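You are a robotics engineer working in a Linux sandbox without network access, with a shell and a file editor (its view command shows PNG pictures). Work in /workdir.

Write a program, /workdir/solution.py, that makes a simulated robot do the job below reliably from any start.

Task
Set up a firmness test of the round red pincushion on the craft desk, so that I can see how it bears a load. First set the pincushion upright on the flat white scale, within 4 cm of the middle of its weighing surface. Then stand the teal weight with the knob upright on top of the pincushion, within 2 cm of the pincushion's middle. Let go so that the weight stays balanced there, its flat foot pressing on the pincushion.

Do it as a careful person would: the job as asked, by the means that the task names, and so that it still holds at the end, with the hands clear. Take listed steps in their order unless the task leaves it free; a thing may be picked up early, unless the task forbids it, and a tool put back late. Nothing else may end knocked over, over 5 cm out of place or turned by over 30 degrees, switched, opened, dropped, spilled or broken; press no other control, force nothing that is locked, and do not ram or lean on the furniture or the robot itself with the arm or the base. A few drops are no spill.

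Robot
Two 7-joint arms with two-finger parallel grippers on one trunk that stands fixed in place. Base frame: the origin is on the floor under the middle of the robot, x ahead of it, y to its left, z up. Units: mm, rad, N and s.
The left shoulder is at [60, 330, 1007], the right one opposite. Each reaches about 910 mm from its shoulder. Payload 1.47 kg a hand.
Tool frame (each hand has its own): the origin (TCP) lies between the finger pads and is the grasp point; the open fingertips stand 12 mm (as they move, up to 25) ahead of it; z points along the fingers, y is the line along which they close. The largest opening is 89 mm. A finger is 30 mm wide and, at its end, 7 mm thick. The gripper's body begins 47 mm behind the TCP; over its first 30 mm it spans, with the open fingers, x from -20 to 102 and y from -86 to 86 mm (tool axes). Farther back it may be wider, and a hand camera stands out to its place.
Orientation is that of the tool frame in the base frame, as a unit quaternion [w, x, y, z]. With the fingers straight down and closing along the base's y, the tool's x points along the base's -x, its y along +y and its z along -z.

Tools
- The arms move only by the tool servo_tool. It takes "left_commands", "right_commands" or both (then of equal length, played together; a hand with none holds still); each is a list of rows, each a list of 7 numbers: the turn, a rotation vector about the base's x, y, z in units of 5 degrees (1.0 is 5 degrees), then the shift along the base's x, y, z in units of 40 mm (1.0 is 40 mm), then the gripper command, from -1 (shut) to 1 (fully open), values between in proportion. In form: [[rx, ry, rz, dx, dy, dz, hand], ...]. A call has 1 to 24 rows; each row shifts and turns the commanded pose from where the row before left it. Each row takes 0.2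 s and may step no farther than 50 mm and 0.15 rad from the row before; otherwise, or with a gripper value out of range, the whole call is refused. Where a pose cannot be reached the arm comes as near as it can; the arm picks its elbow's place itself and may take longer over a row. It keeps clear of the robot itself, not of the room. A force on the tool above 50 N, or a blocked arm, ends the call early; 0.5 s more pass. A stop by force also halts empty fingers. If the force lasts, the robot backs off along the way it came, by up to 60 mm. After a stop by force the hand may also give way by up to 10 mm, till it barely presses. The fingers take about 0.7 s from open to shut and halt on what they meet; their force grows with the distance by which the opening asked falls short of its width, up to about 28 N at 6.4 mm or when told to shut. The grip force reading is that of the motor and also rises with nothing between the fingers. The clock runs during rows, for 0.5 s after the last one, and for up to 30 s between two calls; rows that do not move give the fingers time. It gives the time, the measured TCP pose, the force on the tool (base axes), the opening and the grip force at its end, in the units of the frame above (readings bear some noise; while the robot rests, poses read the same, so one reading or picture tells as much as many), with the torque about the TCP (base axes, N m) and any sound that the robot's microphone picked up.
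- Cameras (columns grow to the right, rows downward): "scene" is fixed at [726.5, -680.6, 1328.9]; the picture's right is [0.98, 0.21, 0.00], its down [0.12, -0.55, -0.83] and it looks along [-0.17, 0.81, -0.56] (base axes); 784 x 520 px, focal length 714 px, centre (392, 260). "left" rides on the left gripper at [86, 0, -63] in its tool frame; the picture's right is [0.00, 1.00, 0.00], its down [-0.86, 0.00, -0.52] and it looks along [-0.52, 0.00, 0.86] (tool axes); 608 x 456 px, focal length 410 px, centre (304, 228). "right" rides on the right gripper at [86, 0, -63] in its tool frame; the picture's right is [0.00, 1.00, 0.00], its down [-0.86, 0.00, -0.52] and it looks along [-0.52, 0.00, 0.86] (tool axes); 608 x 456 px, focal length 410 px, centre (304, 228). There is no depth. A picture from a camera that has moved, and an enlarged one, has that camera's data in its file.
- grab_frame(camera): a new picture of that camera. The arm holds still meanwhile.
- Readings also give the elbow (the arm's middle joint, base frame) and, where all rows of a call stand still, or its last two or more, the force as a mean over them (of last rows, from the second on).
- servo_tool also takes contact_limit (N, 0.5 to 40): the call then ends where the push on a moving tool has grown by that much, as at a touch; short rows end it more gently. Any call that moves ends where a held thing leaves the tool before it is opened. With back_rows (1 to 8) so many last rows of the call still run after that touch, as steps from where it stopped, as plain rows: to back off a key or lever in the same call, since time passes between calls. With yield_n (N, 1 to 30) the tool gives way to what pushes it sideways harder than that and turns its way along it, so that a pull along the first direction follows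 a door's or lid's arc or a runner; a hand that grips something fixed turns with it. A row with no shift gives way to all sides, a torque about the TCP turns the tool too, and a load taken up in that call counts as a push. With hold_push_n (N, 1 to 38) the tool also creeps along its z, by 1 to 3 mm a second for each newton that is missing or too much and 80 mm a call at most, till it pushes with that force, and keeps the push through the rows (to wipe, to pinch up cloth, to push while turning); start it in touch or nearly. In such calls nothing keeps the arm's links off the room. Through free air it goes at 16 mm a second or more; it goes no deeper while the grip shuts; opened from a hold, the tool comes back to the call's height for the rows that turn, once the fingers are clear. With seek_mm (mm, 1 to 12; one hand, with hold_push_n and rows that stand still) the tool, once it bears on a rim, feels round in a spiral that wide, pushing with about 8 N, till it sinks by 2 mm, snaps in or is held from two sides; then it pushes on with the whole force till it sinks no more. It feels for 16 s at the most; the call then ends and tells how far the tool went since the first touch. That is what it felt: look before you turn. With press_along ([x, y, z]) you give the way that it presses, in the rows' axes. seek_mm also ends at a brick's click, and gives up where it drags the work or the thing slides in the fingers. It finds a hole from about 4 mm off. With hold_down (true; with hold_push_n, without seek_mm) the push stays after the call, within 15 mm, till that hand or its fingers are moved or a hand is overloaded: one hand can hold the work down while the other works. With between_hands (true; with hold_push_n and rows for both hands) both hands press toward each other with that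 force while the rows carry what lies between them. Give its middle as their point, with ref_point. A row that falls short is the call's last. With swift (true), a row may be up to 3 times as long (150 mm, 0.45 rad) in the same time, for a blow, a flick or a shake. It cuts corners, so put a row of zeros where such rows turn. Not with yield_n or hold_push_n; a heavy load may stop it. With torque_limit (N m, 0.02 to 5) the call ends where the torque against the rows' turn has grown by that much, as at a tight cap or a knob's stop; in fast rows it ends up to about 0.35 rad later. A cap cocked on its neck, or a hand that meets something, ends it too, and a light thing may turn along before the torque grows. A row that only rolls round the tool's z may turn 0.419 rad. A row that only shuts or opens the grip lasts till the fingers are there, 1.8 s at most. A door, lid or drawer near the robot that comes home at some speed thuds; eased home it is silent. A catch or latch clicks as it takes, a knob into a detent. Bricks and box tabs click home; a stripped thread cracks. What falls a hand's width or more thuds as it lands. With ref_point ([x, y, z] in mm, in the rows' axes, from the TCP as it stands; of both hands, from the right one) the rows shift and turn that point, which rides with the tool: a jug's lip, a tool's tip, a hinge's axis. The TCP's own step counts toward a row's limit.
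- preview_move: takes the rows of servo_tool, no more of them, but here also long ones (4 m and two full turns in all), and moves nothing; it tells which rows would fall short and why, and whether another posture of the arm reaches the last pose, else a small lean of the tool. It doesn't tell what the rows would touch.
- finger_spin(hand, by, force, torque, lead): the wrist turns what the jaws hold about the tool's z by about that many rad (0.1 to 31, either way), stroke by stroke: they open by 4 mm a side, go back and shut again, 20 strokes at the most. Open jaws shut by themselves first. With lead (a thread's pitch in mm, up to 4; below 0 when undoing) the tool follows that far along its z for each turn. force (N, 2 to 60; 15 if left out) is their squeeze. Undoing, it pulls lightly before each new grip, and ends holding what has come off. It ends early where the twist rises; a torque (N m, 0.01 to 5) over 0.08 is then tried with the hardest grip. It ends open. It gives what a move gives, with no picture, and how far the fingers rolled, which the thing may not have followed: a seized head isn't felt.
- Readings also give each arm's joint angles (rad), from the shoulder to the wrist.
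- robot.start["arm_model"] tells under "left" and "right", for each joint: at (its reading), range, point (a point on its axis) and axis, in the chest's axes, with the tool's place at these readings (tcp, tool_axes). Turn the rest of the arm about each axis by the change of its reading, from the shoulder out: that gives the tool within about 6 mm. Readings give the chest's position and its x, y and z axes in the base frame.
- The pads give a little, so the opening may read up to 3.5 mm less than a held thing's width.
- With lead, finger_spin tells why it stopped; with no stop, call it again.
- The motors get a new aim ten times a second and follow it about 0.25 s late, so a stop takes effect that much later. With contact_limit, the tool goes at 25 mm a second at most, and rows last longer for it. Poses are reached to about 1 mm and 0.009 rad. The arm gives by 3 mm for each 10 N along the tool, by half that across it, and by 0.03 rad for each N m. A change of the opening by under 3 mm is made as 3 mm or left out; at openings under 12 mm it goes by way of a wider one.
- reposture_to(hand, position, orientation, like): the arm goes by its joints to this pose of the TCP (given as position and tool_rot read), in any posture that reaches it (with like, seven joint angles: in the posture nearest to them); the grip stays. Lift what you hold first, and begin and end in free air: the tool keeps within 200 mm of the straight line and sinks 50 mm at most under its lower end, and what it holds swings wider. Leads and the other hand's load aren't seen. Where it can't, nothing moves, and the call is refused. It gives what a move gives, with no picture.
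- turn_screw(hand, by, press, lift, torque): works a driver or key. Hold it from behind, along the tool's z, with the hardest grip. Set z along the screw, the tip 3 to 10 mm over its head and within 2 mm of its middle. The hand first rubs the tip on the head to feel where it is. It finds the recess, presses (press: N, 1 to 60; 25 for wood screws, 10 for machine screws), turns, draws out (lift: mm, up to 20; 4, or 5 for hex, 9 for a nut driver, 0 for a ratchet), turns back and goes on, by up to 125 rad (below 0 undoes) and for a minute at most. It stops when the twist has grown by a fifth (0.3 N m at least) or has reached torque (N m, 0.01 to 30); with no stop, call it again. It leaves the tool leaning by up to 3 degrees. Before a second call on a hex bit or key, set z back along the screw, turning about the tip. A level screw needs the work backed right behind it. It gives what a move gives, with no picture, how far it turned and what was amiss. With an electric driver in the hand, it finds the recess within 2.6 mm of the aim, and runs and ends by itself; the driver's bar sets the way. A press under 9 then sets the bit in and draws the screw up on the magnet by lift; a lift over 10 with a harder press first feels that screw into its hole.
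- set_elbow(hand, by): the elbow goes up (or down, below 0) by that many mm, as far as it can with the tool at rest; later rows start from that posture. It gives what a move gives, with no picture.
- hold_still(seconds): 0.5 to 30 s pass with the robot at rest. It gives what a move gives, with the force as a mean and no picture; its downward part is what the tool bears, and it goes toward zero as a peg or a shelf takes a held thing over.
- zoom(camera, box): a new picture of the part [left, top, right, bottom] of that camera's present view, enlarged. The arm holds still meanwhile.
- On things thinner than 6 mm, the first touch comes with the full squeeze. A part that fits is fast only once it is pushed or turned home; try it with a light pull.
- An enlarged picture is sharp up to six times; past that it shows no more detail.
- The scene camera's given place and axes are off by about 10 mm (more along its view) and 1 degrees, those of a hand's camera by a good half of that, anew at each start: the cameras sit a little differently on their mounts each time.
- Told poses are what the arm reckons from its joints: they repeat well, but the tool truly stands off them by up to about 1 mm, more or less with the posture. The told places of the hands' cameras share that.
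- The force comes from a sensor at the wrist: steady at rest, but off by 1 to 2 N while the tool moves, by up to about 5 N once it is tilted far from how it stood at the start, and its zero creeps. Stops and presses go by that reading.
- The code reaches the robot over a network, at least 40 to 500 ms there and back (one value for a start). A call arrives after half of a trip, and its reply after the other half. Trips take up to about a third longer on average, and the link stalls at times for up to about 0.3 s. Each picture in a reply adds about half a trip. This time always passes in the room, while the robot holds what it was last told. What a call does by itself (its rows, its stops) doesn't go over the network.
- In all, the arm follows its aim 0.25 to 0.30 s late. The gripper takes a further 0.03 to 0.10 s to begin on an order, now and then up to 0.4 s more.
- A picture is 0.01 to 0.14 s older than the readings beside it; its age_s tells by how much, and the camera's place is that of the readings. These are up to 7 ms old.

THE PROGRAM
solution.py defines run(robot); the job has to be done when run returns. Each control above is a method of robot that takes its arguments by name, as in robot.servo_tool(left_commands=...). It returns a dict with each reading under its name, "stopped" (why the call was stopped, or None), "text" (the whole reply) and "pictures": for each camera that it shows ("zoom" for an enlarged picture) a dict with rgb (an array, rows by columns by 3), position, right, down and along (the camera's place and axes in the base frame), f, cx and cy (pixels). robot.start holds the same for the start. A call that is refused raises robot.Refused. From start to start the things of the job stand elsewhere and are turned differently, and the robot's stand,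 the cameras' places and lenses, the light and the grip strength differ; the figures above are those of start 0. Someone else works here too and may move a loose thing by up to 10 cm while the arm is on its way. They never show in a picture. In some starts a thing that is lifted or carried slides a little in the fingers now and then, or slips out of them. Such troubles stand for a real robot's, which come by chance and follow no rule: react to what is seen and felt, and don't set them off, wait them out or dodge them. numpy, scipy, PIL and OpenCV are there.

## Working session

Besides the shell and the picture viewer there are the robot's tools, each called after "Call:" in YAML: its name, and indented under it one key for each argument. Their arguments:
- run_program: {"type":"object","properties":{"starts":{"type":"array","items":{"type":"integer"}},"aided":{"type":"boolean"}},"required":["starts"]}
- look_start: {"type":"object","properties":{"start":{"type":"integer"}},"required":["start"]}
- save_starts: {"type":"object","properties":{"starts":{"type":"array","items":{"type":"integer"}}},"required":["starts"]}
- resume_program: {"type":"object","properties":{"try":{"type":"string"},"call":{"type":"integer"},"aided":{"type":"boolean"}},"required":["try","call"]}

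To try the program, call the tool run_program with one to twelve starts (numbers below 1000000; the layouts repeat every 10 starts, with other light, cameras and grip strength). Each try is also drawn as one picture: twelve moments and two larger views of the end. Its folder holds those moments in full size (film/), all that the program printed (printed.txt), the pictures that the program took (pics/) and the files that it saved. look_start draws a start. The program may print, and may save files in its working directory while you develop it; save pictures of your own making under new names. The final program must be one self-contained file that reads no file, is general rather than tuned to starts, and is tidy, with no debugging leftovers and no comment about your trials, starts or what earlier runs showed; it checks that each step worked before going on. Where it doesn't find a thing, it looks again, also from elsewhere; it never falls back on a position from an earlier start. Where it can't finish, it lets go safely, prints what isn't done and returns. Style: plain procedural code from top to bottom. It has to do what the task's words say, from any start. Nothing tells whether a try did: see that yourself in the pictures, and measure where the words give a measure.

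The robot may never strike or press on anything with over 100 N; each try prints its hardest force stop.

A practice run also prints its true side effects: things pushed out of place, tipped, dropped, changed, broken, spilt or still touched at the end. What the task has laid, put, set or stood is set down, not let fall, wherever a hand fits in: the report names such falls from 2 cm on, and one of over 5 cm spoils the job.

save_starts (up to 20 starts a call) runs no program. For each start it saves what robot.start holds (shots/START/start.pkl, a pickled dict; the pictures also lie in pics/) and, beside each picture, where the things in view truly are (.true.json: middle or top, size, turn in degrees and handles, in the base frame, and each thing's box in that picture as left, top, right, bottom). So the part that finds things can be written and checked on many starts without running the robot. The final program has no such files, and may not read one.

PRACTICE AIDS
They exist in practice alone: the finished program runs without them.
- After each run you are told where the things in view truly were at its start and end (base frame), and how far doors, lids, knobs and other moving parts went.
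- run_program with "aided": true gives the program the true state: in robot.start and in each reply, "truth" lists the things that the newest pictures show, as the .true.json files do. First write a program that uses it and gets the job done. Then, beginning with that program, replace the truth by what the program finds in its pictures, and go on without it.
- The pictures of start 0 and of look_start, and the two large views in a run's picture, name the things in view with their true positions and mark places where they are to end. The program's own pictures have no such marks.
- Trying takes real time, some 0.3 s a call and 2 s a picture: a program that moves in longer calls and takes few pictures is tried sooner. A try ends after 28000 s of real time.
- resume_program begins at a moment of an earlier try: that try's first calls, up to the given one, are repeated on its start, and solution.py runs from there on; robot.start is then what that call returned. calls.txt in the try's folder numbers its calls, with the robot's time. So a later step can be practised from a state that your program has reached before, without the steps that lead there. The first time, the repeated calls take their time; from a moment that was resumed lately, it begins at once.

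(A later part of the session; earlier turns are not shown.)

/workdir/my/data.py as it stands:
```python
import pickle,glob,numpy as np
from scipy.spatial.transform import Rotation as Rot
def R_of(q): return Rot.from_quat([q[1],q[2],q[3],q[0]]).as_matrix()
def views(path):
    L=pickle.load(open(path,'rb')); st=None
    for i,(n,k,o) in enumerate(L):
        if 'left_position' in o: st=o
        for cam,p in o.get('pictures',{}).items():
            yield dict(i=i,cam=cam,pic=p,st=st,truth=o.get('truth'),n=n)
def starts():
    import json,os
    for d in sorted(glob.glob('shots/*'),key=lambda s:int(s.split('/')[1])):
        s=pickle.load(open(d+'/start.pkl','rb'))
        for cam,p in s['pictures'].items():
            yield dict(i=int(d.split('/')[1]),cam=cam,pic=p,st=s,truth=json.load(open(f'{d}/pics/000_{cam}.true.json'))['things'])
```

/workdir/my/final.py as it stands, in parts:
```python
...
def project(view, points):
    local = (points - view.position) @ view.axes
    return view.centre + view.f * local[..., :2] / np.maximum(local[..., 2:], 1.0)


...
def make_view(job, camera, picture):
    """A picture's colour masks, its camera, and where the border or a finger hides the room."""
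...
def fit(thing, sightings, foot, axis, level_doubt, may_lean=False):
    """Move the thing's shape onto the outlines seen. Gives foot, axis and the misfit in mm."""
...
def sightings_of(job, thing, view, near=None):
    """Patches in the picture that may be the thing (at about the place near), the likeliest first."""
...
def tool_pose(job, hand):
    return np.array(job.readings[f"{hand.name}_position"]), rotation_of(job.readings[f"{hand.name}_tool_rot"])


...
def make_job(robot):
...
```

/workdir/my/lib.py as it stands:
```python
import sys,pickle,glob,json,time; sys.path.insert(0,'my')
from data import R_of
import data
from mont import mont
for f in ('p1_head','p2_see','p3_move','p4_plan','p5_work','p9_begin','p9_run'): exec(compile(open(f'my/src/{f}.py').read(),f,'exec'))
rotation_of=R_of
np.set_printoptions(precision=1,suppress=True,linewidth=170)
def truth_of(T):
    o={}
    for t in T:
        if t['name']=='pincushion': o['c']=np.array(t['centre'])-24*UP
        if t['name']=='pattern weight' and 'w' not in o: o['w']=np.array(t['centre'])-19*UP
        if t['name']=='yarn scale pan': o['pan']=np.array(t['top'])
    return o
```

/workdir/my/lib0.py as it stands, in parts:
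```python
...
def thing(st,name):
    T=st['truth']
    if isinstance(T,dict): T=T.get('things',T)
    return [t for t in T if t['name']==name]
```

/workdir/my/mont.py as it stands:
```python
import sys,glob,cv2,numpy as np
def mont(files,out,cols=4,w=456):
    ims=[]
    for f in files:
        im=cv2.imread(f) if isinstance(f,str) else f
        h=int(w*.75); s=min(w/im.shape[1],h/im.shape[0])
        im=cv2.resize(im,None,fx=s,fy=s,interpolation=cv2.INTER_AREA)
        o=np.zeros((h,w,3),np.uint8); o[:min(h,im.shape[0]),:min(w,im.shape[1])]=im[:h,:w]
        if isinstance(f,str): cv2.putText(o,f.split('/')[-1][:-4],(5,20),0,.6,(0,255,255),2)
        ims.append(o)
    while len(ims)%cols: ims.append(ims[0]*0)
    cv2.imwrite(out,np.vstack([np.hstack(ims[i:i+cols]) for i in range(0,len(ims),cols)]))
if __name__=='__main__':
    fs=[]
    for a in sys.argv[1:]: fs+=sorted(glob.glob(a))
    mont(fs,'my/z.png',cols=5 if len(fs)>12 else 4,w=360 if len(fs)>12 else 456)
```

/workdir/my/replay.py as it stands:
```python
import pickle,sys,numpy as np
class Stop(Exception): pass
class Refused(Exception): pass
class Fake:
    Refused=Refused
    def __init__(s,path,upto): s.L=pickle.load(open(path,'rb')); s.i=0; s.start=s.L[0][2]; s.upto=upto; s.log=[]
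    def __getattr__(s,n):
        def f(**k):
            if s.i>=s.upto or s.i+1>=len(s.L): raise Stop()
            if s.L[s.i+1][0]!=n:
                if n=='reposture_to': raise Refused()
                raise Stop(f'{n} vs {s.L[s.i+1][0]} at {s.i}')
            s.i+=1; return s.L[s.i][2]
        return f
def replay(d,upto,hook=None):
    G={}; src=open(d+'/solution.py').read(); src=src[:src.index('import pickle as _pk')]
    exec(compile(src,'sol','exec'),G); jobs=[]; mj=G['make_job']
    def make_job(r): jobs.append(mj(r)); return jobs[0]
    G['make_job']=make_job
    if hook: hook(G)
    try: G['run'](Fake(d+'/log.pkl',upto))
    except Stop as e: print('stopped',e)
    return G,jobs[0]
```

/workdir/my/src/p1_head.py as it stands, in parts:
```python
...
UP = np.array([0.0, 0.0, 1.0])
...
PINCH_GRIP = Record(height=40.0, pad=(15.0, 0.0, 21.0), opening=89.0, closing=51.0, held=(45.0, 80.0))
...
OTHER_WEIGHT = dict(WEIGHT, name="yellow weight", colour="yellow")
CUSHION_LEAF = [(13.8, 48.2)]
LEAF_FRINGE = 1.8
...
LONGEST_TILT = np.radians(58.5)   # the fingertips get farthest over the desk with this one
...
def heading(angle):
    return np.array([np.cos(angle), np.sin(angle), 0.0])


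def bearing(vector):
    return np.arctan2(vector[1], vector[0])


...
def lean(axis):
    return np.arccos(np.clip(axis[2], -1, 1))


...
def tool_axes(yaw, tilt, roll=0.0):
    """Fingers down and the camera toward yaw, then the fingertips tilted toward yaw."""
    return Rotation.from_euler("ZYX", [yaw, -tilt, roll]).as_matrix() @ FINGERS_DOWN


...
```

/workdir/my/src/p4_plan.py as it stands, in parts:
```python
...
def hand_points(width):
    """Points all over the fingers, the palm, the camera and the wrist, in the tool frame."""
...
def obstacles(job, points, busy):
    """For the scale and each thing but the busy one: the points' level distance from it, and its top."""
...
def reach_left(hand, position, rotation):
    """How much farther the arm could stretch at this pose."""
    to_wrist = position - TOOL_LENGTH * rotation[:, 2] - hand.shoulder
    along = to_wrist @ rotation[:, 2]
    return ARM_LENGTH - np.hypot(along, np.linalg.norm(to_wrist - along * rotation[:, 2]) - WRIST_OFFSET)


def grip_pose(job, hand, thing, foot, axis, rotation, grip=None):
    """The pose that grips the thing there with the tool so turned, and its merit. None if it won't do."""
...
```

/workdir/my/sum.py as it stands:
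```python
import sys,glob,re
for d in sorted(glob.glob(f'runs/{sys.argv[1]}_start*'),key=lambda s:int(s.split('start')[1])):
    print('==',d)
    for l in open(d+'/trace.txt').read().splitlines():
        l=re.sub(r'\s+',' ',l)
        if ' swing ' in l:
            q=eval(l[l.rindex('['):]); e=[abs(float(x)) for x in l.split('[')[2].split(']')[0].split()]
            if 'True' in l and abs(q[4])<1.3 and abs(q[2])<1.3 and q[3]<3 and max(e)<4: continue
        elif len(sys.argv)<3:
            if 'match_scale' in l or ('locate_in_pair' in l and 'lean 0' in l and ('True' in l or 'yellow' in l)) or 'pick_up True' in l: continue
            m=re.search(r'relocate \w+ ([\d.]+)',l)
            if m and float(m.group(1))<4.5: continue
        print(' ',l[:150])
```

```bash
cd /workdir; export OMP_NUM_THREADS=1 OPENBLAS_NUM_THREADS=1; python my/sum.py 013 | grep -v "0 plans none" | awk '/^==/{n=0} {n++; if (n<34) print}' | cut -c1-140
```

```text
== runs/013_start1
  [53s #33] first_feasible 26 plans #0 left tilt [-21. 58. 0.]->[-21. 58. 0.] left 0 merit 47 75 to [817. 41. 797.]
  [91s #55] first_feasible 5 plans #0 left tilt [-21. 55. -0.]->[-3. 55. -0.] left 0 merit 75 75 to [700. 297. 808.]
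  [112s #65] set_down True [0.9, 0.1, 3.4]
  [128s #80] first_feasible 13 plans #0 left tilt [-17. 30. -0.]->[-3. 30. -0.] left 0 merit 75 75 to [700. 297. 873.]
  [145s #90] set_down True [-0.6, 0.7, 0.3]
== runs/013_start9
  [47s #29] first_feasible 12 plans #0 right tilt [12. 58. 0.]->[12. 58. 0.] left 0 merit 48 34 to [ 870. -153. 794.]
  [87s #51] first_feasible 4 plans #0 right tilt [12. 55. 0.]->[31. 55. 0.] left 0 merit 58 75 to [745. 77. 805.]
  [108s #61] set_down True [0.4, 0.5, 2.3]
  [130s #78] first_feasible 8 plans #0 right tilt [-2. 30. -0.]->[31. 30. 0.] left 0 merit 75 75 to [742. 76. 871.]
  [141s #84] route [[ 648. -267. 0.]]
  [153s #89] set_down True [0.0, 0.5, 2.5]
== runs/013_start12
  [46s #30] first_feasible 5 plans #0 right tilt [ 8. 55. 0.]->[39. 55. -0.] left 0 merit 68 75 to [635. 132. 808.]
  [64s #37] move right [ 1. -2. -1.] stopped in row 22 (right hand): the held thing left the tool
  [71s #42] measure red FAILED at [684. 69. 796.]
  [79s #50] locate_in_pair red True [841. 143. 781.] lean 57 dir -72
  [84s #56] first_feasible 48 plans #0 left tilt [-13. 58. 0.]->[-13. 58. 0.] left 0 merit 75 75 to [748. 165. 819.]
  [94s #60] relocate red 6.0 [840. 143. 787.]
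  [98s #62] pick_up False w 50.8 f 0.0
  [109s #71] locate_in_pair red True [852. 155. 795.] lean 89 dir -83
  [113s #75] first_feasible 20 plans #0 left tilt [-62. 60. 0.]->[ 4. 60. 0.] left 89 merit 49 75 to [742. 366. 798.]
  [133s #84] set_down True [-0.1, 0.7, 0.8]
  [146s #92] locate_in_pair red True [763. 361. 793.] lean 92 dir 162
  [150s #96] first_feasible 32 plans #0 left tilt [-18. 55. -0.]->[ 93. -35. 0.] left 2 merit 71 60 to [723. 360. 791.]
  [174s #106] set_down True [0.7, -0.3, 5.6]
  [186s #116] first_feasible 11 plans #0 left tilt [ 2. 30. 0.]->[-19. 30. 0.] left 0 merit 75 75 to [626. 137. 808.]
  [206s #126] set_down True [-0.8, -0.2, 2.8]
  [223s #142] first_feasible 21 plans #0 left tilt [-33. 30. -0.]->[-19. 30. 0.] left 0 merit 75 75 to [624. 138. 873.]
  [234s #149] move left [ -7. -42. -12.] stopped in row 5 (left hand): the held thing left the tool; 
  [243s #156] locate_in_pair teal False [606. 17. 797.] lean 0 dir 0
  [250s #165] first_feasible 21 plans #0 left tilt [-33. 30. 0.]->[-19. 30. 0.] left 0 merit 75 75 to [623. 138. 873.]
  [268s #175] set_down True [0.1, -0.0, 2.6]
== runs/013_start16
  [64s #34] first_feasible 9 plans #0 right tilt [18. 58. -0.]->[18. 58. -0.] left 0 merit 48 75 to [830. -80. 796.]
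  [101s #57] first_feasible 5 plans #0 right tilt [18. 55. 0.]->[22. 55. -0.] left 0 merit 74 75 to [728. -66. 789.]
  [120s #65] set_down True [1.0, 0.5, 3.2]
  [136s #78] first_feasible 9 plans #0 left tilt [-30. 30. 0.]->[-15. 30. -0.] left 0 merit 75 75 to [820. 132. 807.]
  [157s #90] set_down True [0.5, 0.3, 5.5]
  [179s #107] first_feasible 3 plans #0 right tilt [ 3. 60. -0.]->[31. 60. -0.] left 0 merit 75 62 to [811. 127. 869.]
  [190s #113] route [[ 727. -209. 0.]]
  [192s #114] move right [ -59. -275. -18.] stopped in row 6 (right hand): the held thing left the tool;
  [217s #130] first_feasible 3 plans #0 right tilt [ 5. 60. -0.]->[31. 60. 0.] left 0 merit 75 62 to [811. 127. 869.]
  [228s #136] route [[ 727. -206. 0.]]
  [233s #137] move right [-11. -42. 0.] stopped in row 19 (right hand): the held thing left the tool
  [245s #145] locate_in_pair teal False [791. 14. 796.] lean 0 dir 0
  [256s #155] first_feasible 11 plans #0 left tilt [-26. 30. 0.]->[-15. 30. -0.] left 0 merit 75 75 to [818. 133. 872.]
  [269s #163] move left [0. 0. 1.] stopped in row 7 (left hand): the held thing left the tool; 
  [278s #170] locate_in_pair teal True [796. 23. 770.] lean 18 dir -86
  [280s #173] first_feasible 10 plans #0 left tilt [-21. 34. 21.]->[-15. 40. 0.] left 0 merit 74 75 to [815. 134. 872.]
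  [300s #183] set_down True [-0.3, 0.2, 2.2]
== runs/013_start20
  [49s #30] first_feasible 39 plans #0 right tilt [20. 58. 0.]->[20. 58. 0.] left 0 merit 48 75 to [819. -47. 797.]
  [86s #51] first_feasible 10 plans #0 right tilt [20. 45. 0.]->[35. 45. -0.] left 0 merit 74 75 to [700. 112. 808.]
  [107s #61] set_down True [0.2, 0.5, 2.9]
  [127s #78] first_feasible 18 plans #0 left tilt [-44. 30. 0.]->[-19. 30. 0.] left 0 merit 75 75 to [700. 114. 874.]
  [150s #88] set_down True [0.0, -0.9, 0.7]
== runs/013_start21
  [59s #33] first_feasible 16 plans #0 left tilt [-21. 58. -0.]->[-21. 58. -0.] left 0 merit 48 75 to [817. 42. 796.]
  [97s #54] first_feasible 6 plans #0 left tilt [-21. 50. -0.]->[-3. 50. 0.] left 0 merit 75 75 to [700. 297. 807.]
  [112s #61] move left [ 13. -23. -1.] stopped in row 13 (left hand): the held thing left the tool;
  [126s #73] first_feasible 10 plans #0 left tilt [-27. 30. 0.]->[-3. 30. 0.] left 0 merit 72 75 to [695. 297. 807.]
  [145s #83] set_down True [0.7, -0.2, 3.3]
  [164s #98] first_feasible 13 plans #0 left tilt [-17. 30. 0.]->[-3. 30. 0.] left 0 merit 75 75 to [693. 297. 872.]
  [185s #108] set_down True [0.3, -0.2, 3.4]
== runs/013_start22
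  [26s #16] relocate red 28.8 [ 872. -173. 758.]
  [69s #47] first_feasible 2 plans #0 right tilt [ 6. 58. 0.]->[ 6. 58. 0.] left 0 merit 47 75 to [ 865. -244. 796.]
  [86s #53] pick_up False w 51.7 f 1.4
  [100s #67] first_feasible 2 plans #0 right tilt [ 6. 58. -0.]->[ 6. 58. -0.] left 0 merit 47 75 to [ 865. -243. 797.]
  [116s #73] pick_up False w 51.1 f 1.0
  [130s #87] first_feasible 2 plans #0 right tilt [ 6. 58. 0.]->[ 6. 58. 0.] left 0 merit 47 75 to [ 865. -243. 797.]
  [146s #93] pick_up False w 51.1 f 0.8
  [161s #107] first_feasible 2 plans #0 right tilt [ 6. 58. 0.]->[ 6. 58. 0.] left 0 merit 47 75 to [ 865. -243. 796.]
  [177s #113] pick_up False w 51.1 f 0.9
  [192s #127] first_feasible 1 plans #0 right tilt [ 6. 58. 0.]->[ 6. 58. 0.] left 0 merit 48 75 to [ 865. -243. 796.]
  [209s #133] pick_up False w 50.7 f 0.1
  [225s #147] first_feasible 2 plans #0 right tilt [ 6. 58. 0.]->[ 6. 58. 0.] left 0 merit 47 75 to [ 866. -242. 797.]
  [240s #153] pick_up False w 51.1 f 1.1
  [256s #167] first_feasible 1 plans #0 right tilt [ 6. 58. 0.]->[ 6. 58. 0.] left 0 merit 48 75 to [ 865. -242. 796.]
  [271s #173] pick_up False w 51.1 f 0.3
  [287s #187] first_feasible 1 plans #0 right tilt [ 6. 58. 0.]->[ 6. 58. 0.] left 0 merit 48 75 to [ 865. -242. 796.]
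  [303s #193] pick_up False w 51.1 f 0.1
  [317s #207] first_feasible 1 plans #0 right tilt [ 6. 58. 0.]->[ 6. 58. 0.] left 0 merit 48 75 to [ 865. -242. 797.]
  [332s #213] pick_up False w 51.1 f 1.1
  [348s #227] first_feasible 1 plans #0 right tilt [ 6. 58. 0.]->[ 6. 58. 0.] left 0 merit 48 75 to [ 865. -242. 797.]
  [364s #233] pick_up False w 50.7 f 0.0
  [381s #247] first_feasible 1 plans #0 right tilt [ 6. 58. -0.]->[ 6. 58. -0.] left 0 merit 47 75 to [ 865. -242. 797.]
  [397s #253] pick_up False w 51.1 f 0.2
== runs/013_start29
```

View /workdir/runs/013_start12/film.png

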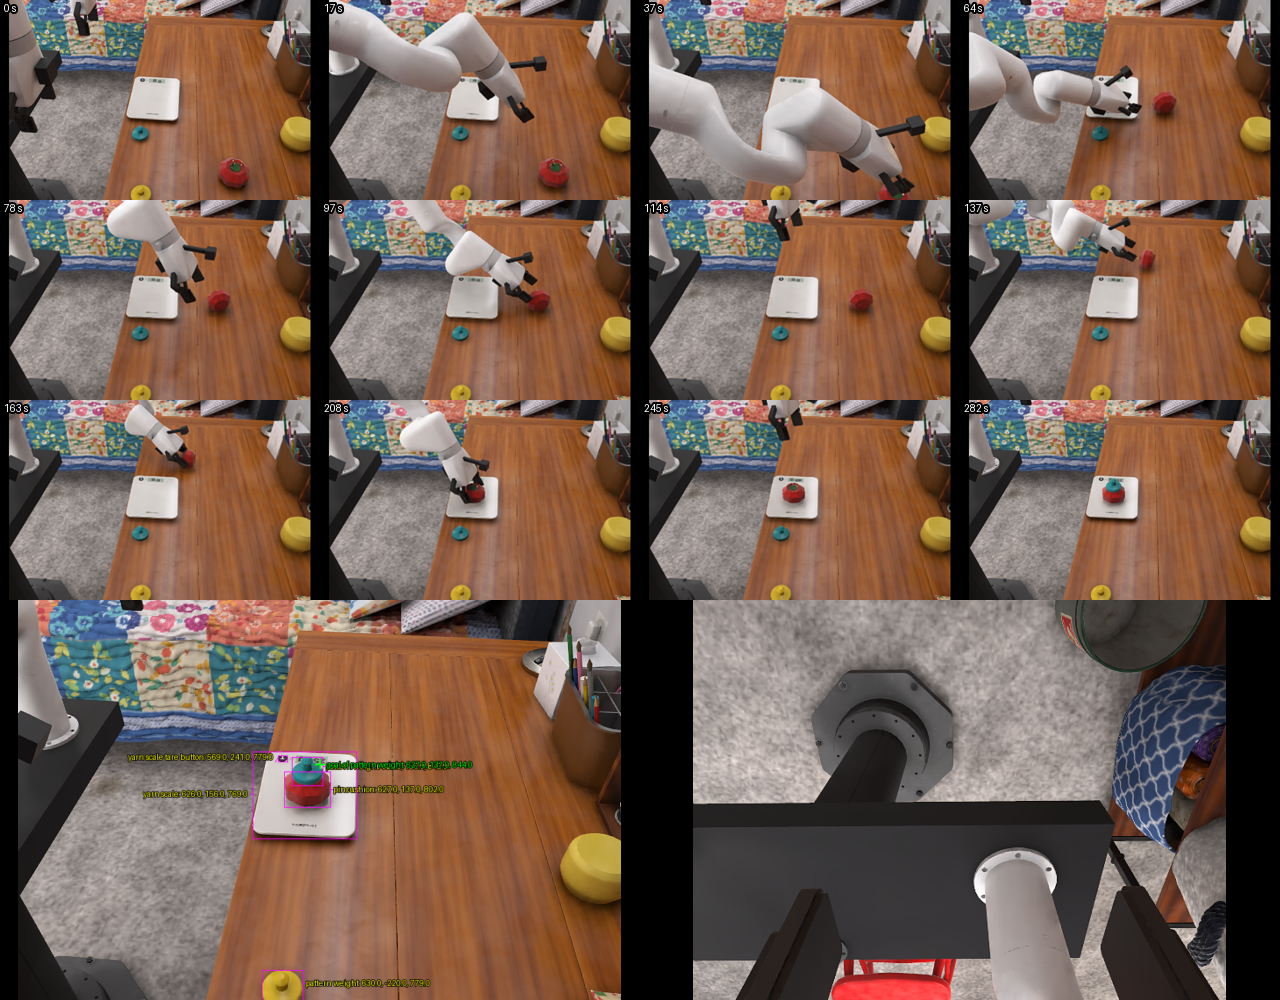

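```bash
cd /workdir; export OMP_NUM_THREADS=1 OPENBLAS_NUM_THREADS=1; python - <<'E'
import pickle,glob,numpy as np
for d in sorted(glob.glob('runs/0*_start*/log.pkl')):
    if d<'runs/006': continue
    L=pickle.load(open(d,'rb'))
    for i,(n,k,o) in enumerate(L):
        if n=='servo_tool' and 'left the tool' in str(o['stopped']):
            h='left' if 'left_commands' in k else 'right'
            j=max(j for j in range(i) if h+'_width' in L[j][2]); p=L[j][2]
            print(d[5:-8],i,h,p['time_s'],o['time_s'],p[h+'_position'],o[h+'_position'],p[h+'_width'],p[h+'_grip_force'],'->',o[h+'_width'],o[h+'_grip_force'],o[h+'_wrist_force'],len(k[h+'_commands']),o['stopped'][:18],[l for l in o['text'].splitlines() if 'sound' in l or 'hear' in l])
L=pickle.load(open('runs/013_start12/log.pkl','rb')); print(L[37][2]['text'][-500:])
E
cat > my/e8.py <<'E'
import sys; sys.path.insert(0,'my')
from replay import *
np.set_printoptions(precision=1,suppress=True,linewidth=170)
G,job=replay('runs/013_start29',31)
globals().update(G)
for t in job.things: print(t.name,t.foot,t.axis)
print(job.scale,job.desk)
hand=job.hands[1]; th=job.cushion
outward = heading(bearing(th.foot - hand.shoulder)); rotation = tool_axes(bearing(outward), LONGEST_TILT)
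print(''.join('x' if grip_pose(job, hand, th, th.foot - back * outward, UP, rotation, PINCH_GRIP) else '.' for back in range(95)))
E
python my/e8.py
```

```text
006_start0 64 left 106.0 108.0 [617.2, -212.5, 810.6] [640.9, -115.1, 829.2] 19.4 28.1 -> 0.0 23.1 [0.2, -0.1, 0.0] 17 stopped in row 7 ( []
006_start0 85 left 139.8 142.3 [628.4, -167.2, 807.9] [658.0, -45.4, 829.7] 18.7 27.9 -> 0.0 20.1 [-0.4, -0.1, 0.4] 16 stopped in row 10  []
008_start26 88 right 137.3 138.9 [760.7, -299.7, 804.8] [741.5, -249.9, 824.3] 20.1 27.7 -> 0.0 22.9 [-0.2, -0.2, 0.6] 23 stopped in row 5 ( []
008_start26 112 right 175.9 181.3 [757.8, -299.2, 805.6] [786.1, 21.4, 842.8] 20.1 28.0 -> 0.0 21.5 [-0.2, -0.3, 0.5] 23 stopped in row 22  []
012_start10 103 left 148.4 150.1 [614.0, -211.5, 809.3] [628.2, -152.1, 827.1] 19.8 23.4 -> 0.0 18.3 [0.1, -0.1, 0.0] 17 stopped in row 5 ( []
013_start12 37 right 58.9 64.1 [909.5, -216.9, 791.1] [684.2, 69.1, 827.4] 57.2 8.7 -> 54.5 0.0 [0.0, -1.0, -0.5] 22 stopped in row 22  []
013_start12 149 left 232.3 233.8 [597.1, -16.1, 809.4] [603.1, 18.4, 845.5] 20.0 27.7 -> 0.0 22.5 [-0.1, 0.3, 0.2] 7 stopped in row 5 ( []
013_start16 114 right 190.0 192.0 [759.8, -299.0, 804.5] [732.6, -224.0, 823.0] 20.0 21.1 -> 0.0 15.9 [-0.2, 2.0, -1.9] 23 stopped in row 6 ( []
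013_start16 137 right 228.2 232.8 [751.2, -273.9, 804.9] [780.7, 9.5, 840.8] 20.0 21.0 -> 0.0 17.0 [0.0, 2.4, -2.2] 21 stopped in row 19  []
013_start16 163 left 267.0 269.2 [780.9, -19.1, 808.9] [799.5, 57.3, 857.9] 20.0 20.7 -> 0.0 17.6 [-0.1, 1.1, -1.9] 7 stopped in row 7 ( []
013_start21 61 left 108.5 111.8 [848.9, 31.0, 790.7] [751.4, 206.3, 826.1] 59.5 11.5 -> 54.9 0.1 [0.0, -0.1, 0.5] 14 stopped in row 13  []
t_wrist_force: [0.0, -1.0, -0.5]
right_ft_torque: [0.14, 0.02, 0.03]
right_width: 54.5
right_grip_force: 0.0
right_joint angles: [0.318, 0.899, 0.443, 1.714, 0.494, -0.469, -0.724]
right_elbow: [298.8, -228.1, 1152.0]
right joints allow a turn about the tool's z of: [5.585, -5.585]
chest position: [0.2, 0.0, 1006.9]
chest axes: [[1.0, 0.0, -0.0001], [0.0, 1.0, 0.0001], [0.0001, -0.0001, 1.0]]
stopped in row 22 (right hand): the held thing left the tool; the commanded pose is now the measured one
PUSHED to 922 916.0505364534217
stopped 
pincushion [ 954.9 -134.4  759.2] [0. 0. 1.]
teal weight [ 746.4 -365.9  787.6] [0. 0. 1.]
yellow weight [ 766.1 -251.4  809.1] [0. 0. 1.]
namespace(score=np.float64(1.8263200643711666), middle=array([750. , 100. , 776.6]), angle=np.float64(1.5707963267948966), inner=np.float64(0.925183700734803), outer=np.float64(0.9011363636363636)) 758.5881993398938
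...............................................................................................
```

```bash
cd /workdir; cat > solution.py <<'E'
import pickle, numpy as np
def run(robot):
    log = pickle.load(open('/workdir/runs/013_start12/log.pkl','rb'))
    rows = log[37][1]['right_commands']
    for a in range(0, len(rows), 3):
        o = robot.servo_tool(right_commands=rows[a:a+3])
        t = [t for t in robot.grab_frame(camera='right')['truth'] if t['name']=='pincushion']
        print(a, o['right_position'], o['right_width'], o['right_grip_force'], o['right_wrist_force'], o['stopped'], t and (np.round(np.subtract(t[0]['centre'], o['right_position'])).tolist(), t[0]['centre'][2], t[0]['tilt']))
        if o['stopped']: break
E
python - <<'E'
import pickle,glob,numpy as np
for d in sorted(glob.glob('runs/0*_start*/log.pkl')):
    if d<'runs/006': continue
    L=pickle.load(open(d,'rb')); out=[]
    for i,(n,k,o) in enumerate(L):
        if n=='servo_tool':
            h='left' if 'left_commands' in k else 'right'
            if abs(k[h+'_commands'][0][6]-(110/89-1))<1e-3: out.append((o[h+'_width'],o[h+'_grip_force']))
    print(d[5:-8],' '.join(f'{a}/{b}' for a,b in out))
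E
```

```text
006_start0 58.3/13.2 58.7/11.5 58.7/10.8 58.7/10.7 57.6/11.6 57.6/10.7 59.8/17.6 57.6/10.6
007_start4 58.5/9.7 58.0/9.0 58.0/8.7 58.0/8.7
007_start6 58.0/10.1 58.5/8.4 58.5/9.1 58.8/10.2 58.5/9.5 58.5/9.1 58.5/9.4
008_start20 59.7/12.4 59.7/11.1 59.7/11.6 59.7/11.7
008_start21 60.1/10.9 59.5/10.8 59.5/10.6 59.5/10.5
008_start22 58.7/9.8 58.7/9.6 58.7/9.3 58.7/9.5
008_start23 58.8/12.2 58.8/11.8 58.8/12.2 58.8/12.4
008_start24 58.3/9.9 58.1/10.2 58.1/9.9 58.1/10.4
008_start25 59.2/8.6 59.2/8.0 59.2/8.0 59.2/8.3
008_start26 59.1/11.5 58.7/11.2 58.7/11.0 59.1/11.7 59.1/11.3 59.1/11.2 59.1/11.2
008_start27 59.2/12.8 59.2/11.3 59.2/11.5 59.2/11.3
008_start28 58.8/12.6 58.5/12.4 58.5/13.0 58.5/12.5
008_start29 57.9/12.1 57.9/11.5 57.9/11.5 57.9/11.8
009_start2 
009_start5 57.9/10.7 57.9/9.7 57.9/10.4 58.5/10.6 57.9/9.6 57.9/10.1 57.9/10.5
009_start7 58.8/13.3 58.4/12.4 58.4/12.6 58.4/12.8
012_start0 58.7/12.9 58.3/13.0 58.3/12.4 58.3/12.9
012_start1 58.0/11.1 58.0/11.4 58.0/11.4 58.0/11.2
012_start10 58.1/8.1 58.1/7.7 57.8/7.9 57.8/7.8 57.8/8.0
012_start11 58.3/10.4 58.0/10.3 58.0/9.7 58.0/10.5
012_start19 58.4/10.0 58.4/10.3 58.4/10.0 58.4/11.0
012_start2 58.8/8.9 58.3/8.7 58.3/8.6 58.8/8.7
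012_start6 58.5/10.5 58.5/9.1 58.5/9.5 58.0/8.4 57.6/7.7 57.6/8.6 58.0/8.0
012_start9 
013_start1 58.0/11.4 58.0/11.4 58.0/11.8 58.0/11.0
013_start12 57.2/8.7 54.5/0.0 62.0/24.5 61.5/17.7 61.5/18.0 61.5/17.8 58.0/8.7 57.5/8.3 57.5/8.3 57.5/8.2 57.5/8.0 57.2/9.1 57.2/8.6 57.2/8.7 57.2/8.4
013_start16 58.0/8.7 58.0/6.7 58.0/7.7 58.8/8.4 58.8/8.7 58.8/8.5 58.8/8.5 58.8/9.3 58.8/8.6
013_start20 59.7/12.5 59.7/11.4 59.7/11.8 59.7/12.5
013_start21 59.5/11.5 54.9/0.1 59.5/11.8 59.5/11.4 59.5/10.6 59.5/10.5
013_start22 
013_start29 
013_start9 58.1/7.7 58.1/7.2 58.1/6.9 58.1/7.3
```

Call:
resume_program:
  try: "013_start12"
  call: 36
  aided: true

```text
start 12: the program ran to its end; ended at 72 s after 16 calls; force stops 0; side effects: yarn scale was pushed out of place; tomato cushion is still touched; picture: runs/014_start12/film.png
truly, at the start (base frame, mm): pincushion middle [868.0, -145.0, 784.0], turned -10.0 degrees; yarn scale pan top [630.0, 132.0, 778.0], turned -180.0 degrees; pattern weight middle [601.0, -18.0, 779.0], turned -166.0 degrees; yarn scale tare button middle [575.0, 236.0, 779.0], slid to -0.0 (shut 0.0, open 2.0); pattern weight middle [630.0, -220.0, 779.0], turned 0.0 degrees; yarn scale middle [630.0, 150.0, 769.0], turned -180.0 degrees
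truly, at the end (base frame, mm): pincushion middle [692.0, 74.0, 798.0], turned -14.0 degrees; yarn scale pan top [593.0, 176.0, 778.0], turned 176.0 degrees; pattern weight middle [601.0, -18.0, 779.0], turned -166.0 degrees; yarn scale middle [594.0, 194.0, 769.0], turned 176.0 degrees; yarn scale tare button middle [545.0, 284.0, 779.0], slid to -0.0 (shut 0.0, open 2.0); pattern weight middle [630.0, -220.0, 779.0], turned 0.0 degrees; pincushion stand middle [1075.0, 0.0, 794.0], turned 0.0 degrees
truly, parts that move: yarn scale tare button slides from 0 (shut) to 2 (open) mm: -0 at the start, -0 to -0 on the way, -0 at the end
0 [887.6, -189.7, 808.5] 56.8 8.5 [0.1, -1.1, -0.9] None ([1.0, -0.0, -6.0], 802.0, 0)
3 [855.4, -148.6, 808.8] 56.8 8.0 [-0.3, -0.4, -1.0] None ([2.0, -0.0, -7.0], 802.0, 0)
6 [823.6, -106.9, 809.2] 56.8 8.7 [-0.3, -0.1, -1.2] None ([0.0, -0.0, -6.0], 803.0, 0)
9 [791.7, -66.7, 809.3] 56.8 8.0 [-0.5, -0.7, -0.7] None ([1.0, 1.0, -7.0], 802.0, 0)
12 [758.6, -25.8, 811.3] 56.5 4.4 [0.2, -0.6, -0.6] None ([6.0, 3.0, -27.0], 784.0, 0)
15 [726.0, 15.8, 827.2] 57.5 7.6 [-0.5, -0.8, -0.9] None ([7.0, 3.0, -27.0], 800.0, 0)
18 [694.6, 55.8, 827.8] 57.2 5.9 [1.2, -3.9, 0.4] None ([7.0, 3.0, -29.0], 799.0, 4)
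21 [683.7, 70.0, 827.0] 57.5 7.4 [1.1, -1.5, -1.1] None ([8.0, 4.0, -29.0], 798.0, 7)
```

```bash
cd /workdir; export OMP_NUM_THREADS=1 OPENBLAS_NUM_THREADS=1; ls runs/014_start12/pics | head -30; cat > my/e13.py <<'E'
exec(open('my/lib.py').read())
import os
ims=[]
def test(tag,job,hand,pic,foot):
    view=make_view(job,hand.name,pic); th=job.cushion
    S=sightings_of(job,th,view,foot)
    im=pic['rgb'][...,::-1].copy(); im[view.blind>0]//=2
    out=[]
    for s in S[:1]:
        for p in s.outline: cv2.circle(im,tuple(p.astype(int)),2,(0,255,0),-1)
        if s.leaf is not None:
            for p in s.leaf: cv2.circle(im,tuple(p.astype(int)),2,(0,255,255),-1)
        f,_,m=fit(th,[s],foot,UP,30); out=[f-foot,round(m,2),round(s.whole,2),s.leaf is not None]
        for part in th.parts: cv2.polylines(im,[cv2.convexHull(project(view,f+part).astype(np.int32))],True,(255,0,0),1)
    print(tag,round(np.degrees(lean(-tool_pose(job,hand)[1][:,2]))),out); ims.append(im)
for d in sorted(glob.glob('runs/0*_start*/log.pkl')):
    if d<'runs/006': continue
    L=pickle.load(open(d,'rb'))
    if 'arm_model' not in L[0][2]: continue
    job=make_job(Record(start=L[0][2])); job.desk=760.; grip=None
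    for cam,p in L[0][2]['pictures'].items(): make_view(job,cam,p)
    for i,(n,k,o) in enumerate(L):
        if 'left_position' in o: job.readings=o
        if n=='servo_tool':
            h='left' if 'left_commands' in k else 'right'; hand=job.hands[h=='right']
            if abs(k[h+'_commands'][0][6]-(110/89-1))<1e-3:
                if grip is None: grip=tool_pose(job,hand)[0][2]-760
            else: grip=None
        if n=='grab_frame' and grip is not None:
            test(f'{d[5:-8]} {i}',job,hand,o['pictures'][h],tool_pose(job,hand)[0]-UP*grip)
    if '013_start12' in d:
        hand=job.hands[1]; P=[[887.6, -189.7, 808.5],[855.4, -148.6, 808.8],[823.6, -106.9, 809.2],[791.7, -66.7, 809.3],[758.6, -25.8, 811.3],[726.0, 15.8, 827.2],[694.6, 55.8, 827.8],[683.7, 70.0, 827.0]]
        for f,p in zip(sorted(glob.glob('runs/014_start12/pics/*_right.json'))[-8:],P):
            pic=json.load(open(f)); pic['rgb']=cv2.imread(f[:-4]+'png')[...,::-1].copy()
            job.readings=dict(job.readings,right_width=57.)
            test(f,job,hand,pic,np.array(p)-31*UP)
        keep=ims[-8:]
mont(keep+ims[:12],'my/z.png',cols=5,w=360)
E
python my/e13.py
```

```text
048_right.json
048_right.png
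051_right.json
051_right.png
053_right.json
053_right.png
055_right.json
055_right.png
058_right.json
058_right.png
060_right.json
060_right.png
062_right.json
062_right.png
064_right.json
064_right.png
006_start0 20 50 [array([  6.7,   5.6, -36. ]), np.float64(2.31), 0.35, True]
006_start0 41 30 [array([ -0.6,  -0.9, -15.2]), np.float64(2.71), 0.33, True]
007_start4 38 30 [array([ -0.3,   0.2, -14.9]), np.float64(1.95), 0.3, True]
007_start6 46 30 [array([ -0.4,  -0.5, -14.5]), np.float64(1.99), 0.33, True]
008_start20 21 50 [array([ 14.9,   7.5, -45.4]), np.float64(2.31), 0.34, True]
008_start21 40 55 [array([ 18.4,  -6.3, -46.7]), np.float64(2.34), 0.35, True]
008_start22 21 40 [array([  3.8,   3.1, -20.5]), np.float64(1.98), 0.34, True]
008_start23 21 30 [array([  1.6,  -1. , -18.6]), np.float64(2.25), 0.32, True]
008_start24 19 30 [array([ -0. ,  -0.6, -24.7]), np.float64(2.15), 0.33, True]
008_start25 22 55 [array([ 15.2,  -5.5, -36.8]), np.float64(2.5), 0.32, True]
008_start26 62 30 [array([ -0.9,  -0.2, -21.9]), np.float64(2.02), 0.28, True]
008_start27 21 30 [array([  2.6,  -2.2, -51.5]), np.float64(1.83), 0.34, True]
008_start28 38 30 [array([ -2.1,  -1. , -42.1]), np.float64(2.29), 0.33, True]
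008_start29 40 30 [array([ -0.2,  -1.3, -21.1]), np.float64(2.07), 0.31, True]
009_start5 62 35 [array([  1.7,  -0.9, -23.2]), np.float64(2.68), 0.29, True]
009_start7 38 30 [array([ -1.1,   0.9, -23.6]), np.float64(2.33), 0.29, True]
012_start0 77 55 [array([ 15.4,  11.2, -42. ]), np.float64(2.41), 0.32, True]
012_start1 60 50 [array([ 11.3,  -1.9, -29.6]), np.float64(2.31), 0.37, True]
012_start10 76 30 [array([ -1.3,  -1.8, -22.6]), np.float64(1.85), 0.32, True]
012_start11 62 55 [array([ 18.6,  -4. , -39.5]), np.float64(2.43), 0.34, True]
012_start19 79 55 [array([ 16.4,   8.7, -33.1]), np.float64(2.19), 0.29, True]
012_start2 59 50 [array([  5.3,   3.1, -17.2]), np.float64(1.69), 0.31, True]
012_start6 63 30 [array([  1. ,  -0.8, -27. ]), np.float64(2.33), 0.29, True]
013_start1 63 55 [array([  9.4,  -1.1, -20.4]), np.float64(1.8), 0.37, True]
013_start12 124 30 [array([ -0.6,  -1.6, -14.7]), np.float64(2.03), 0.3, True]
runs/014_start12/pics/048_right.json 0 [array([ 11.4,   1. , -25.9]), np.float64(2.33), 0.31, True]
runs/014_start12/pics/051_right.json 0 [array([ 16.7,   3.3, -38.4]), np.float64(2.54), 0.31, True]
runs/014_start12/pics/053_right.json 0 [array([ 19.8,   4. , -49.5]), np.float64(2.23), 0.31, True]
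runs/014_start12/pics/055_right.json 0 [array([ 14.9,   5.7, -38.8]), np.float64(2.53), 0.31, True]
runs/014_start12/pics/058_right.json 0 [array([ 10. ,   4.8, -32.2]), np.float64(1.2), 0.25, True]
runs/014_start12/pics/060_right.json 0 [array([ 10. ,   4.9, -31.2]), np.float64(1.24), 0.24, True]
runs/014_start12/pics/062_right.json 0 [array([ 10.5,   5.9, -33.5]), np.float64(1.37), 0.28, True]
runs/014_start12/pics/064_right.json 0 [array([ 11. ,   6.1, -33.3]), np.float64(1.64), 0.28, True]
013_start16 87 30 [array([-10.4,   0.2, -84.3]), np.float64(1.81), 0.4, False]
013_start20 59 45 [array([  8.9,   7.7, -40.3]), np.float64(2.4), 0.34, True]
013_start21 81 30 [array([ -0.8,  -0.2, -17.3]), np.float64(1.62), 0.31, True]
013_start9 59 55 [array([ 14.4,   6.7, -35.3]), np.float64(2.48), 0.28, True]
```

```bash
cd /workdir; export OMP_NUM_THREADS=1 OPENBLAS_NUM_THREADS=1; cat >> my/e8.py <<'E'
grip=PINCH_GRIP
for back in (12,24,60):
    foot=th.foot-back*outward; position = foot + grip.height * UP - rotation @ grip.pad
    P=hand_points(89); points = position + P @ rotation.T
    print(back,position,reach_left(hand,position,rotation),points[:,2].min())
    for gap,top in obstacles(job,points,th):
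        r=np.maximum(gap, points[:, 2] - top); print('  ',top,r.min(),P[r.argmin()],points[r.argmin()])
E
python my/e8.py
```

```text
PUSHED to 922 916.0505364534217
stopped 
pincushion [ 954.9 -134.4  759.2] [0. 0. 1.]
teal weight [ 746.4 -365.9  787.6] [0. 0. 1.]
yellow weight [ 766.1 -251.4  809.1] [0. 0. 1.]
namespace(score=np.float64(1.8263200643711666), middle=array([750. , 100. , 776.6]), angle=np.float64(1.5707963267948966), inner=np.float64(0.925183700734803), outer=np.float64(0.9011363636363636)) 758.5881993398938
...............................................................................................
12 [ 918.  -142.5  797.4] 4.399568318631282 778.3180416043042
   776.5881993398938 61.68725795453716 [  0.  -85.5 -62. ] [848.1 -70.3 829.8]
   825.6464363236312 96.08469676920595 [ -45.    60.  -221.2] [ 723.7 -246.4  874.6]
   847.1164614939441 -2.6791267126136518 [ -45.    60.  -163.5] [ 771.7 -235.9  844.4]
24 [ 906.3 -145.1  797.4] 16.084664389153886 778.3180416043042
   776.5881993398938 61.69178985035347 [ -0.  -85.5 -47. ] [848.9 -70.1 821.9]
   825.6464363236312 96.0783162920726 [ -22.5   60.  -221.2] [ 723.4 -246.5  893.8]
   847.1164614939441 -2.6791267126136518 [ -45.    60.  -163.5] [ 760.  -238.5  844.4]
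60 [ 871.1 -152.8  797.4] 51.06510502050571 778.3180416043042
   776.5881993398938 65.56090781728457 [ 20.  -85.5 -47. ] [823.9 -75.6 839. ]
   825.6464363236312 96.0873683977981 [   0.    60.  -192.3] [ 723.8 -246.4  897.9]
   847.1164614939441 -8.411040091153527 [ -45.    60.  -105.8] [ 772.8 -235.7  814.3]
```

```bash
cd /workdir; export OMP_NUM_THREADS=1 OPENBLAS_NUM_THREADS=1; cat > my/e14.py <<'E'
import sys; sys.path.insert(0,'my')
from replay import *
from mont import mont
import cv2
np.set_printoptions(precision=1,suppress=True,linewidth=170)
ims=[]
def hook(G):
    lp=G['locate_in_pair']; mv=G['make_view']
    def make_view(job,cam,pic):
        v=mv(job,cam,pic); v.rgb=pic['rgb']; return v
    def locate(job,thing,views,near):
        S=[s for v in views for s in G['sightings_of'](job,thing,v,near)[:1]]
        r=lp(job,thing,views,near)
        if r and thing is job.cushion and G['lean'](thing.axis)>0.1:
            print(job.robot.i,G['middle'](thing),np.degrees(G['lean'](thing.axis)),[s.leaf is not None for s in S])
            for s in S:
                im=s.view.rgb[...,::-1].copy()
                for p in s.outline: cv2.circle(im,tuple(p.astype(int)),1,(0,255,0),-1)
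                if s.leaf is not None:
                    for p in s.leaf: cv2.circle(im,tuple(p.astype(int)),1,(0,255,255),-1)
                for pts in (G['body'](thing,thing.foot,thing.axis), thing.foot+G['rings'](G['CUSHION_LEAF'])@G['leaning'](thing.axis).T):
                    cv2.polylines(im,[cv2.convexHull(G['project'](s.view,pts).astype(np.int32))],True,(255,0,0),1)
                c=s.outline.mean(0).astype(int); ims.append(cv2.resize(cv2.getRectSubPix(im,(240,180),tuple(map(float,c))),None,fx=2,fy=2))
            pickle.dump((S,near),open(f'my/pair{job.robot.i}.pkl','wb'))
        return r
    G['locate_in_pair']=locate; G['make_view']=make_view
for d in sys.argv[1:]: replay('runs/'+d,999,hook)
mont(ims,'my/z.png',cols=4,w=480)
E
python my/e14.py 013_start12 2>&1 | cut -c1-220
```

```text
PUSHED to 927 857.1662128526457
The pincushion slipped out of the hand; looking for it.
50 [847.2 123.7 793.9] 56.543482720302755 [False, False]
71 [855.2 131.6 794.9] 89.33855569111144 [False, False]
92 [740.1 368.4 792.4] 92.15081095689791 [False, False]
The teal weight slipped out of the hand; looking for it.
Done: the pincushion stands on the scale, and the teal weight on the pincushion.
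```

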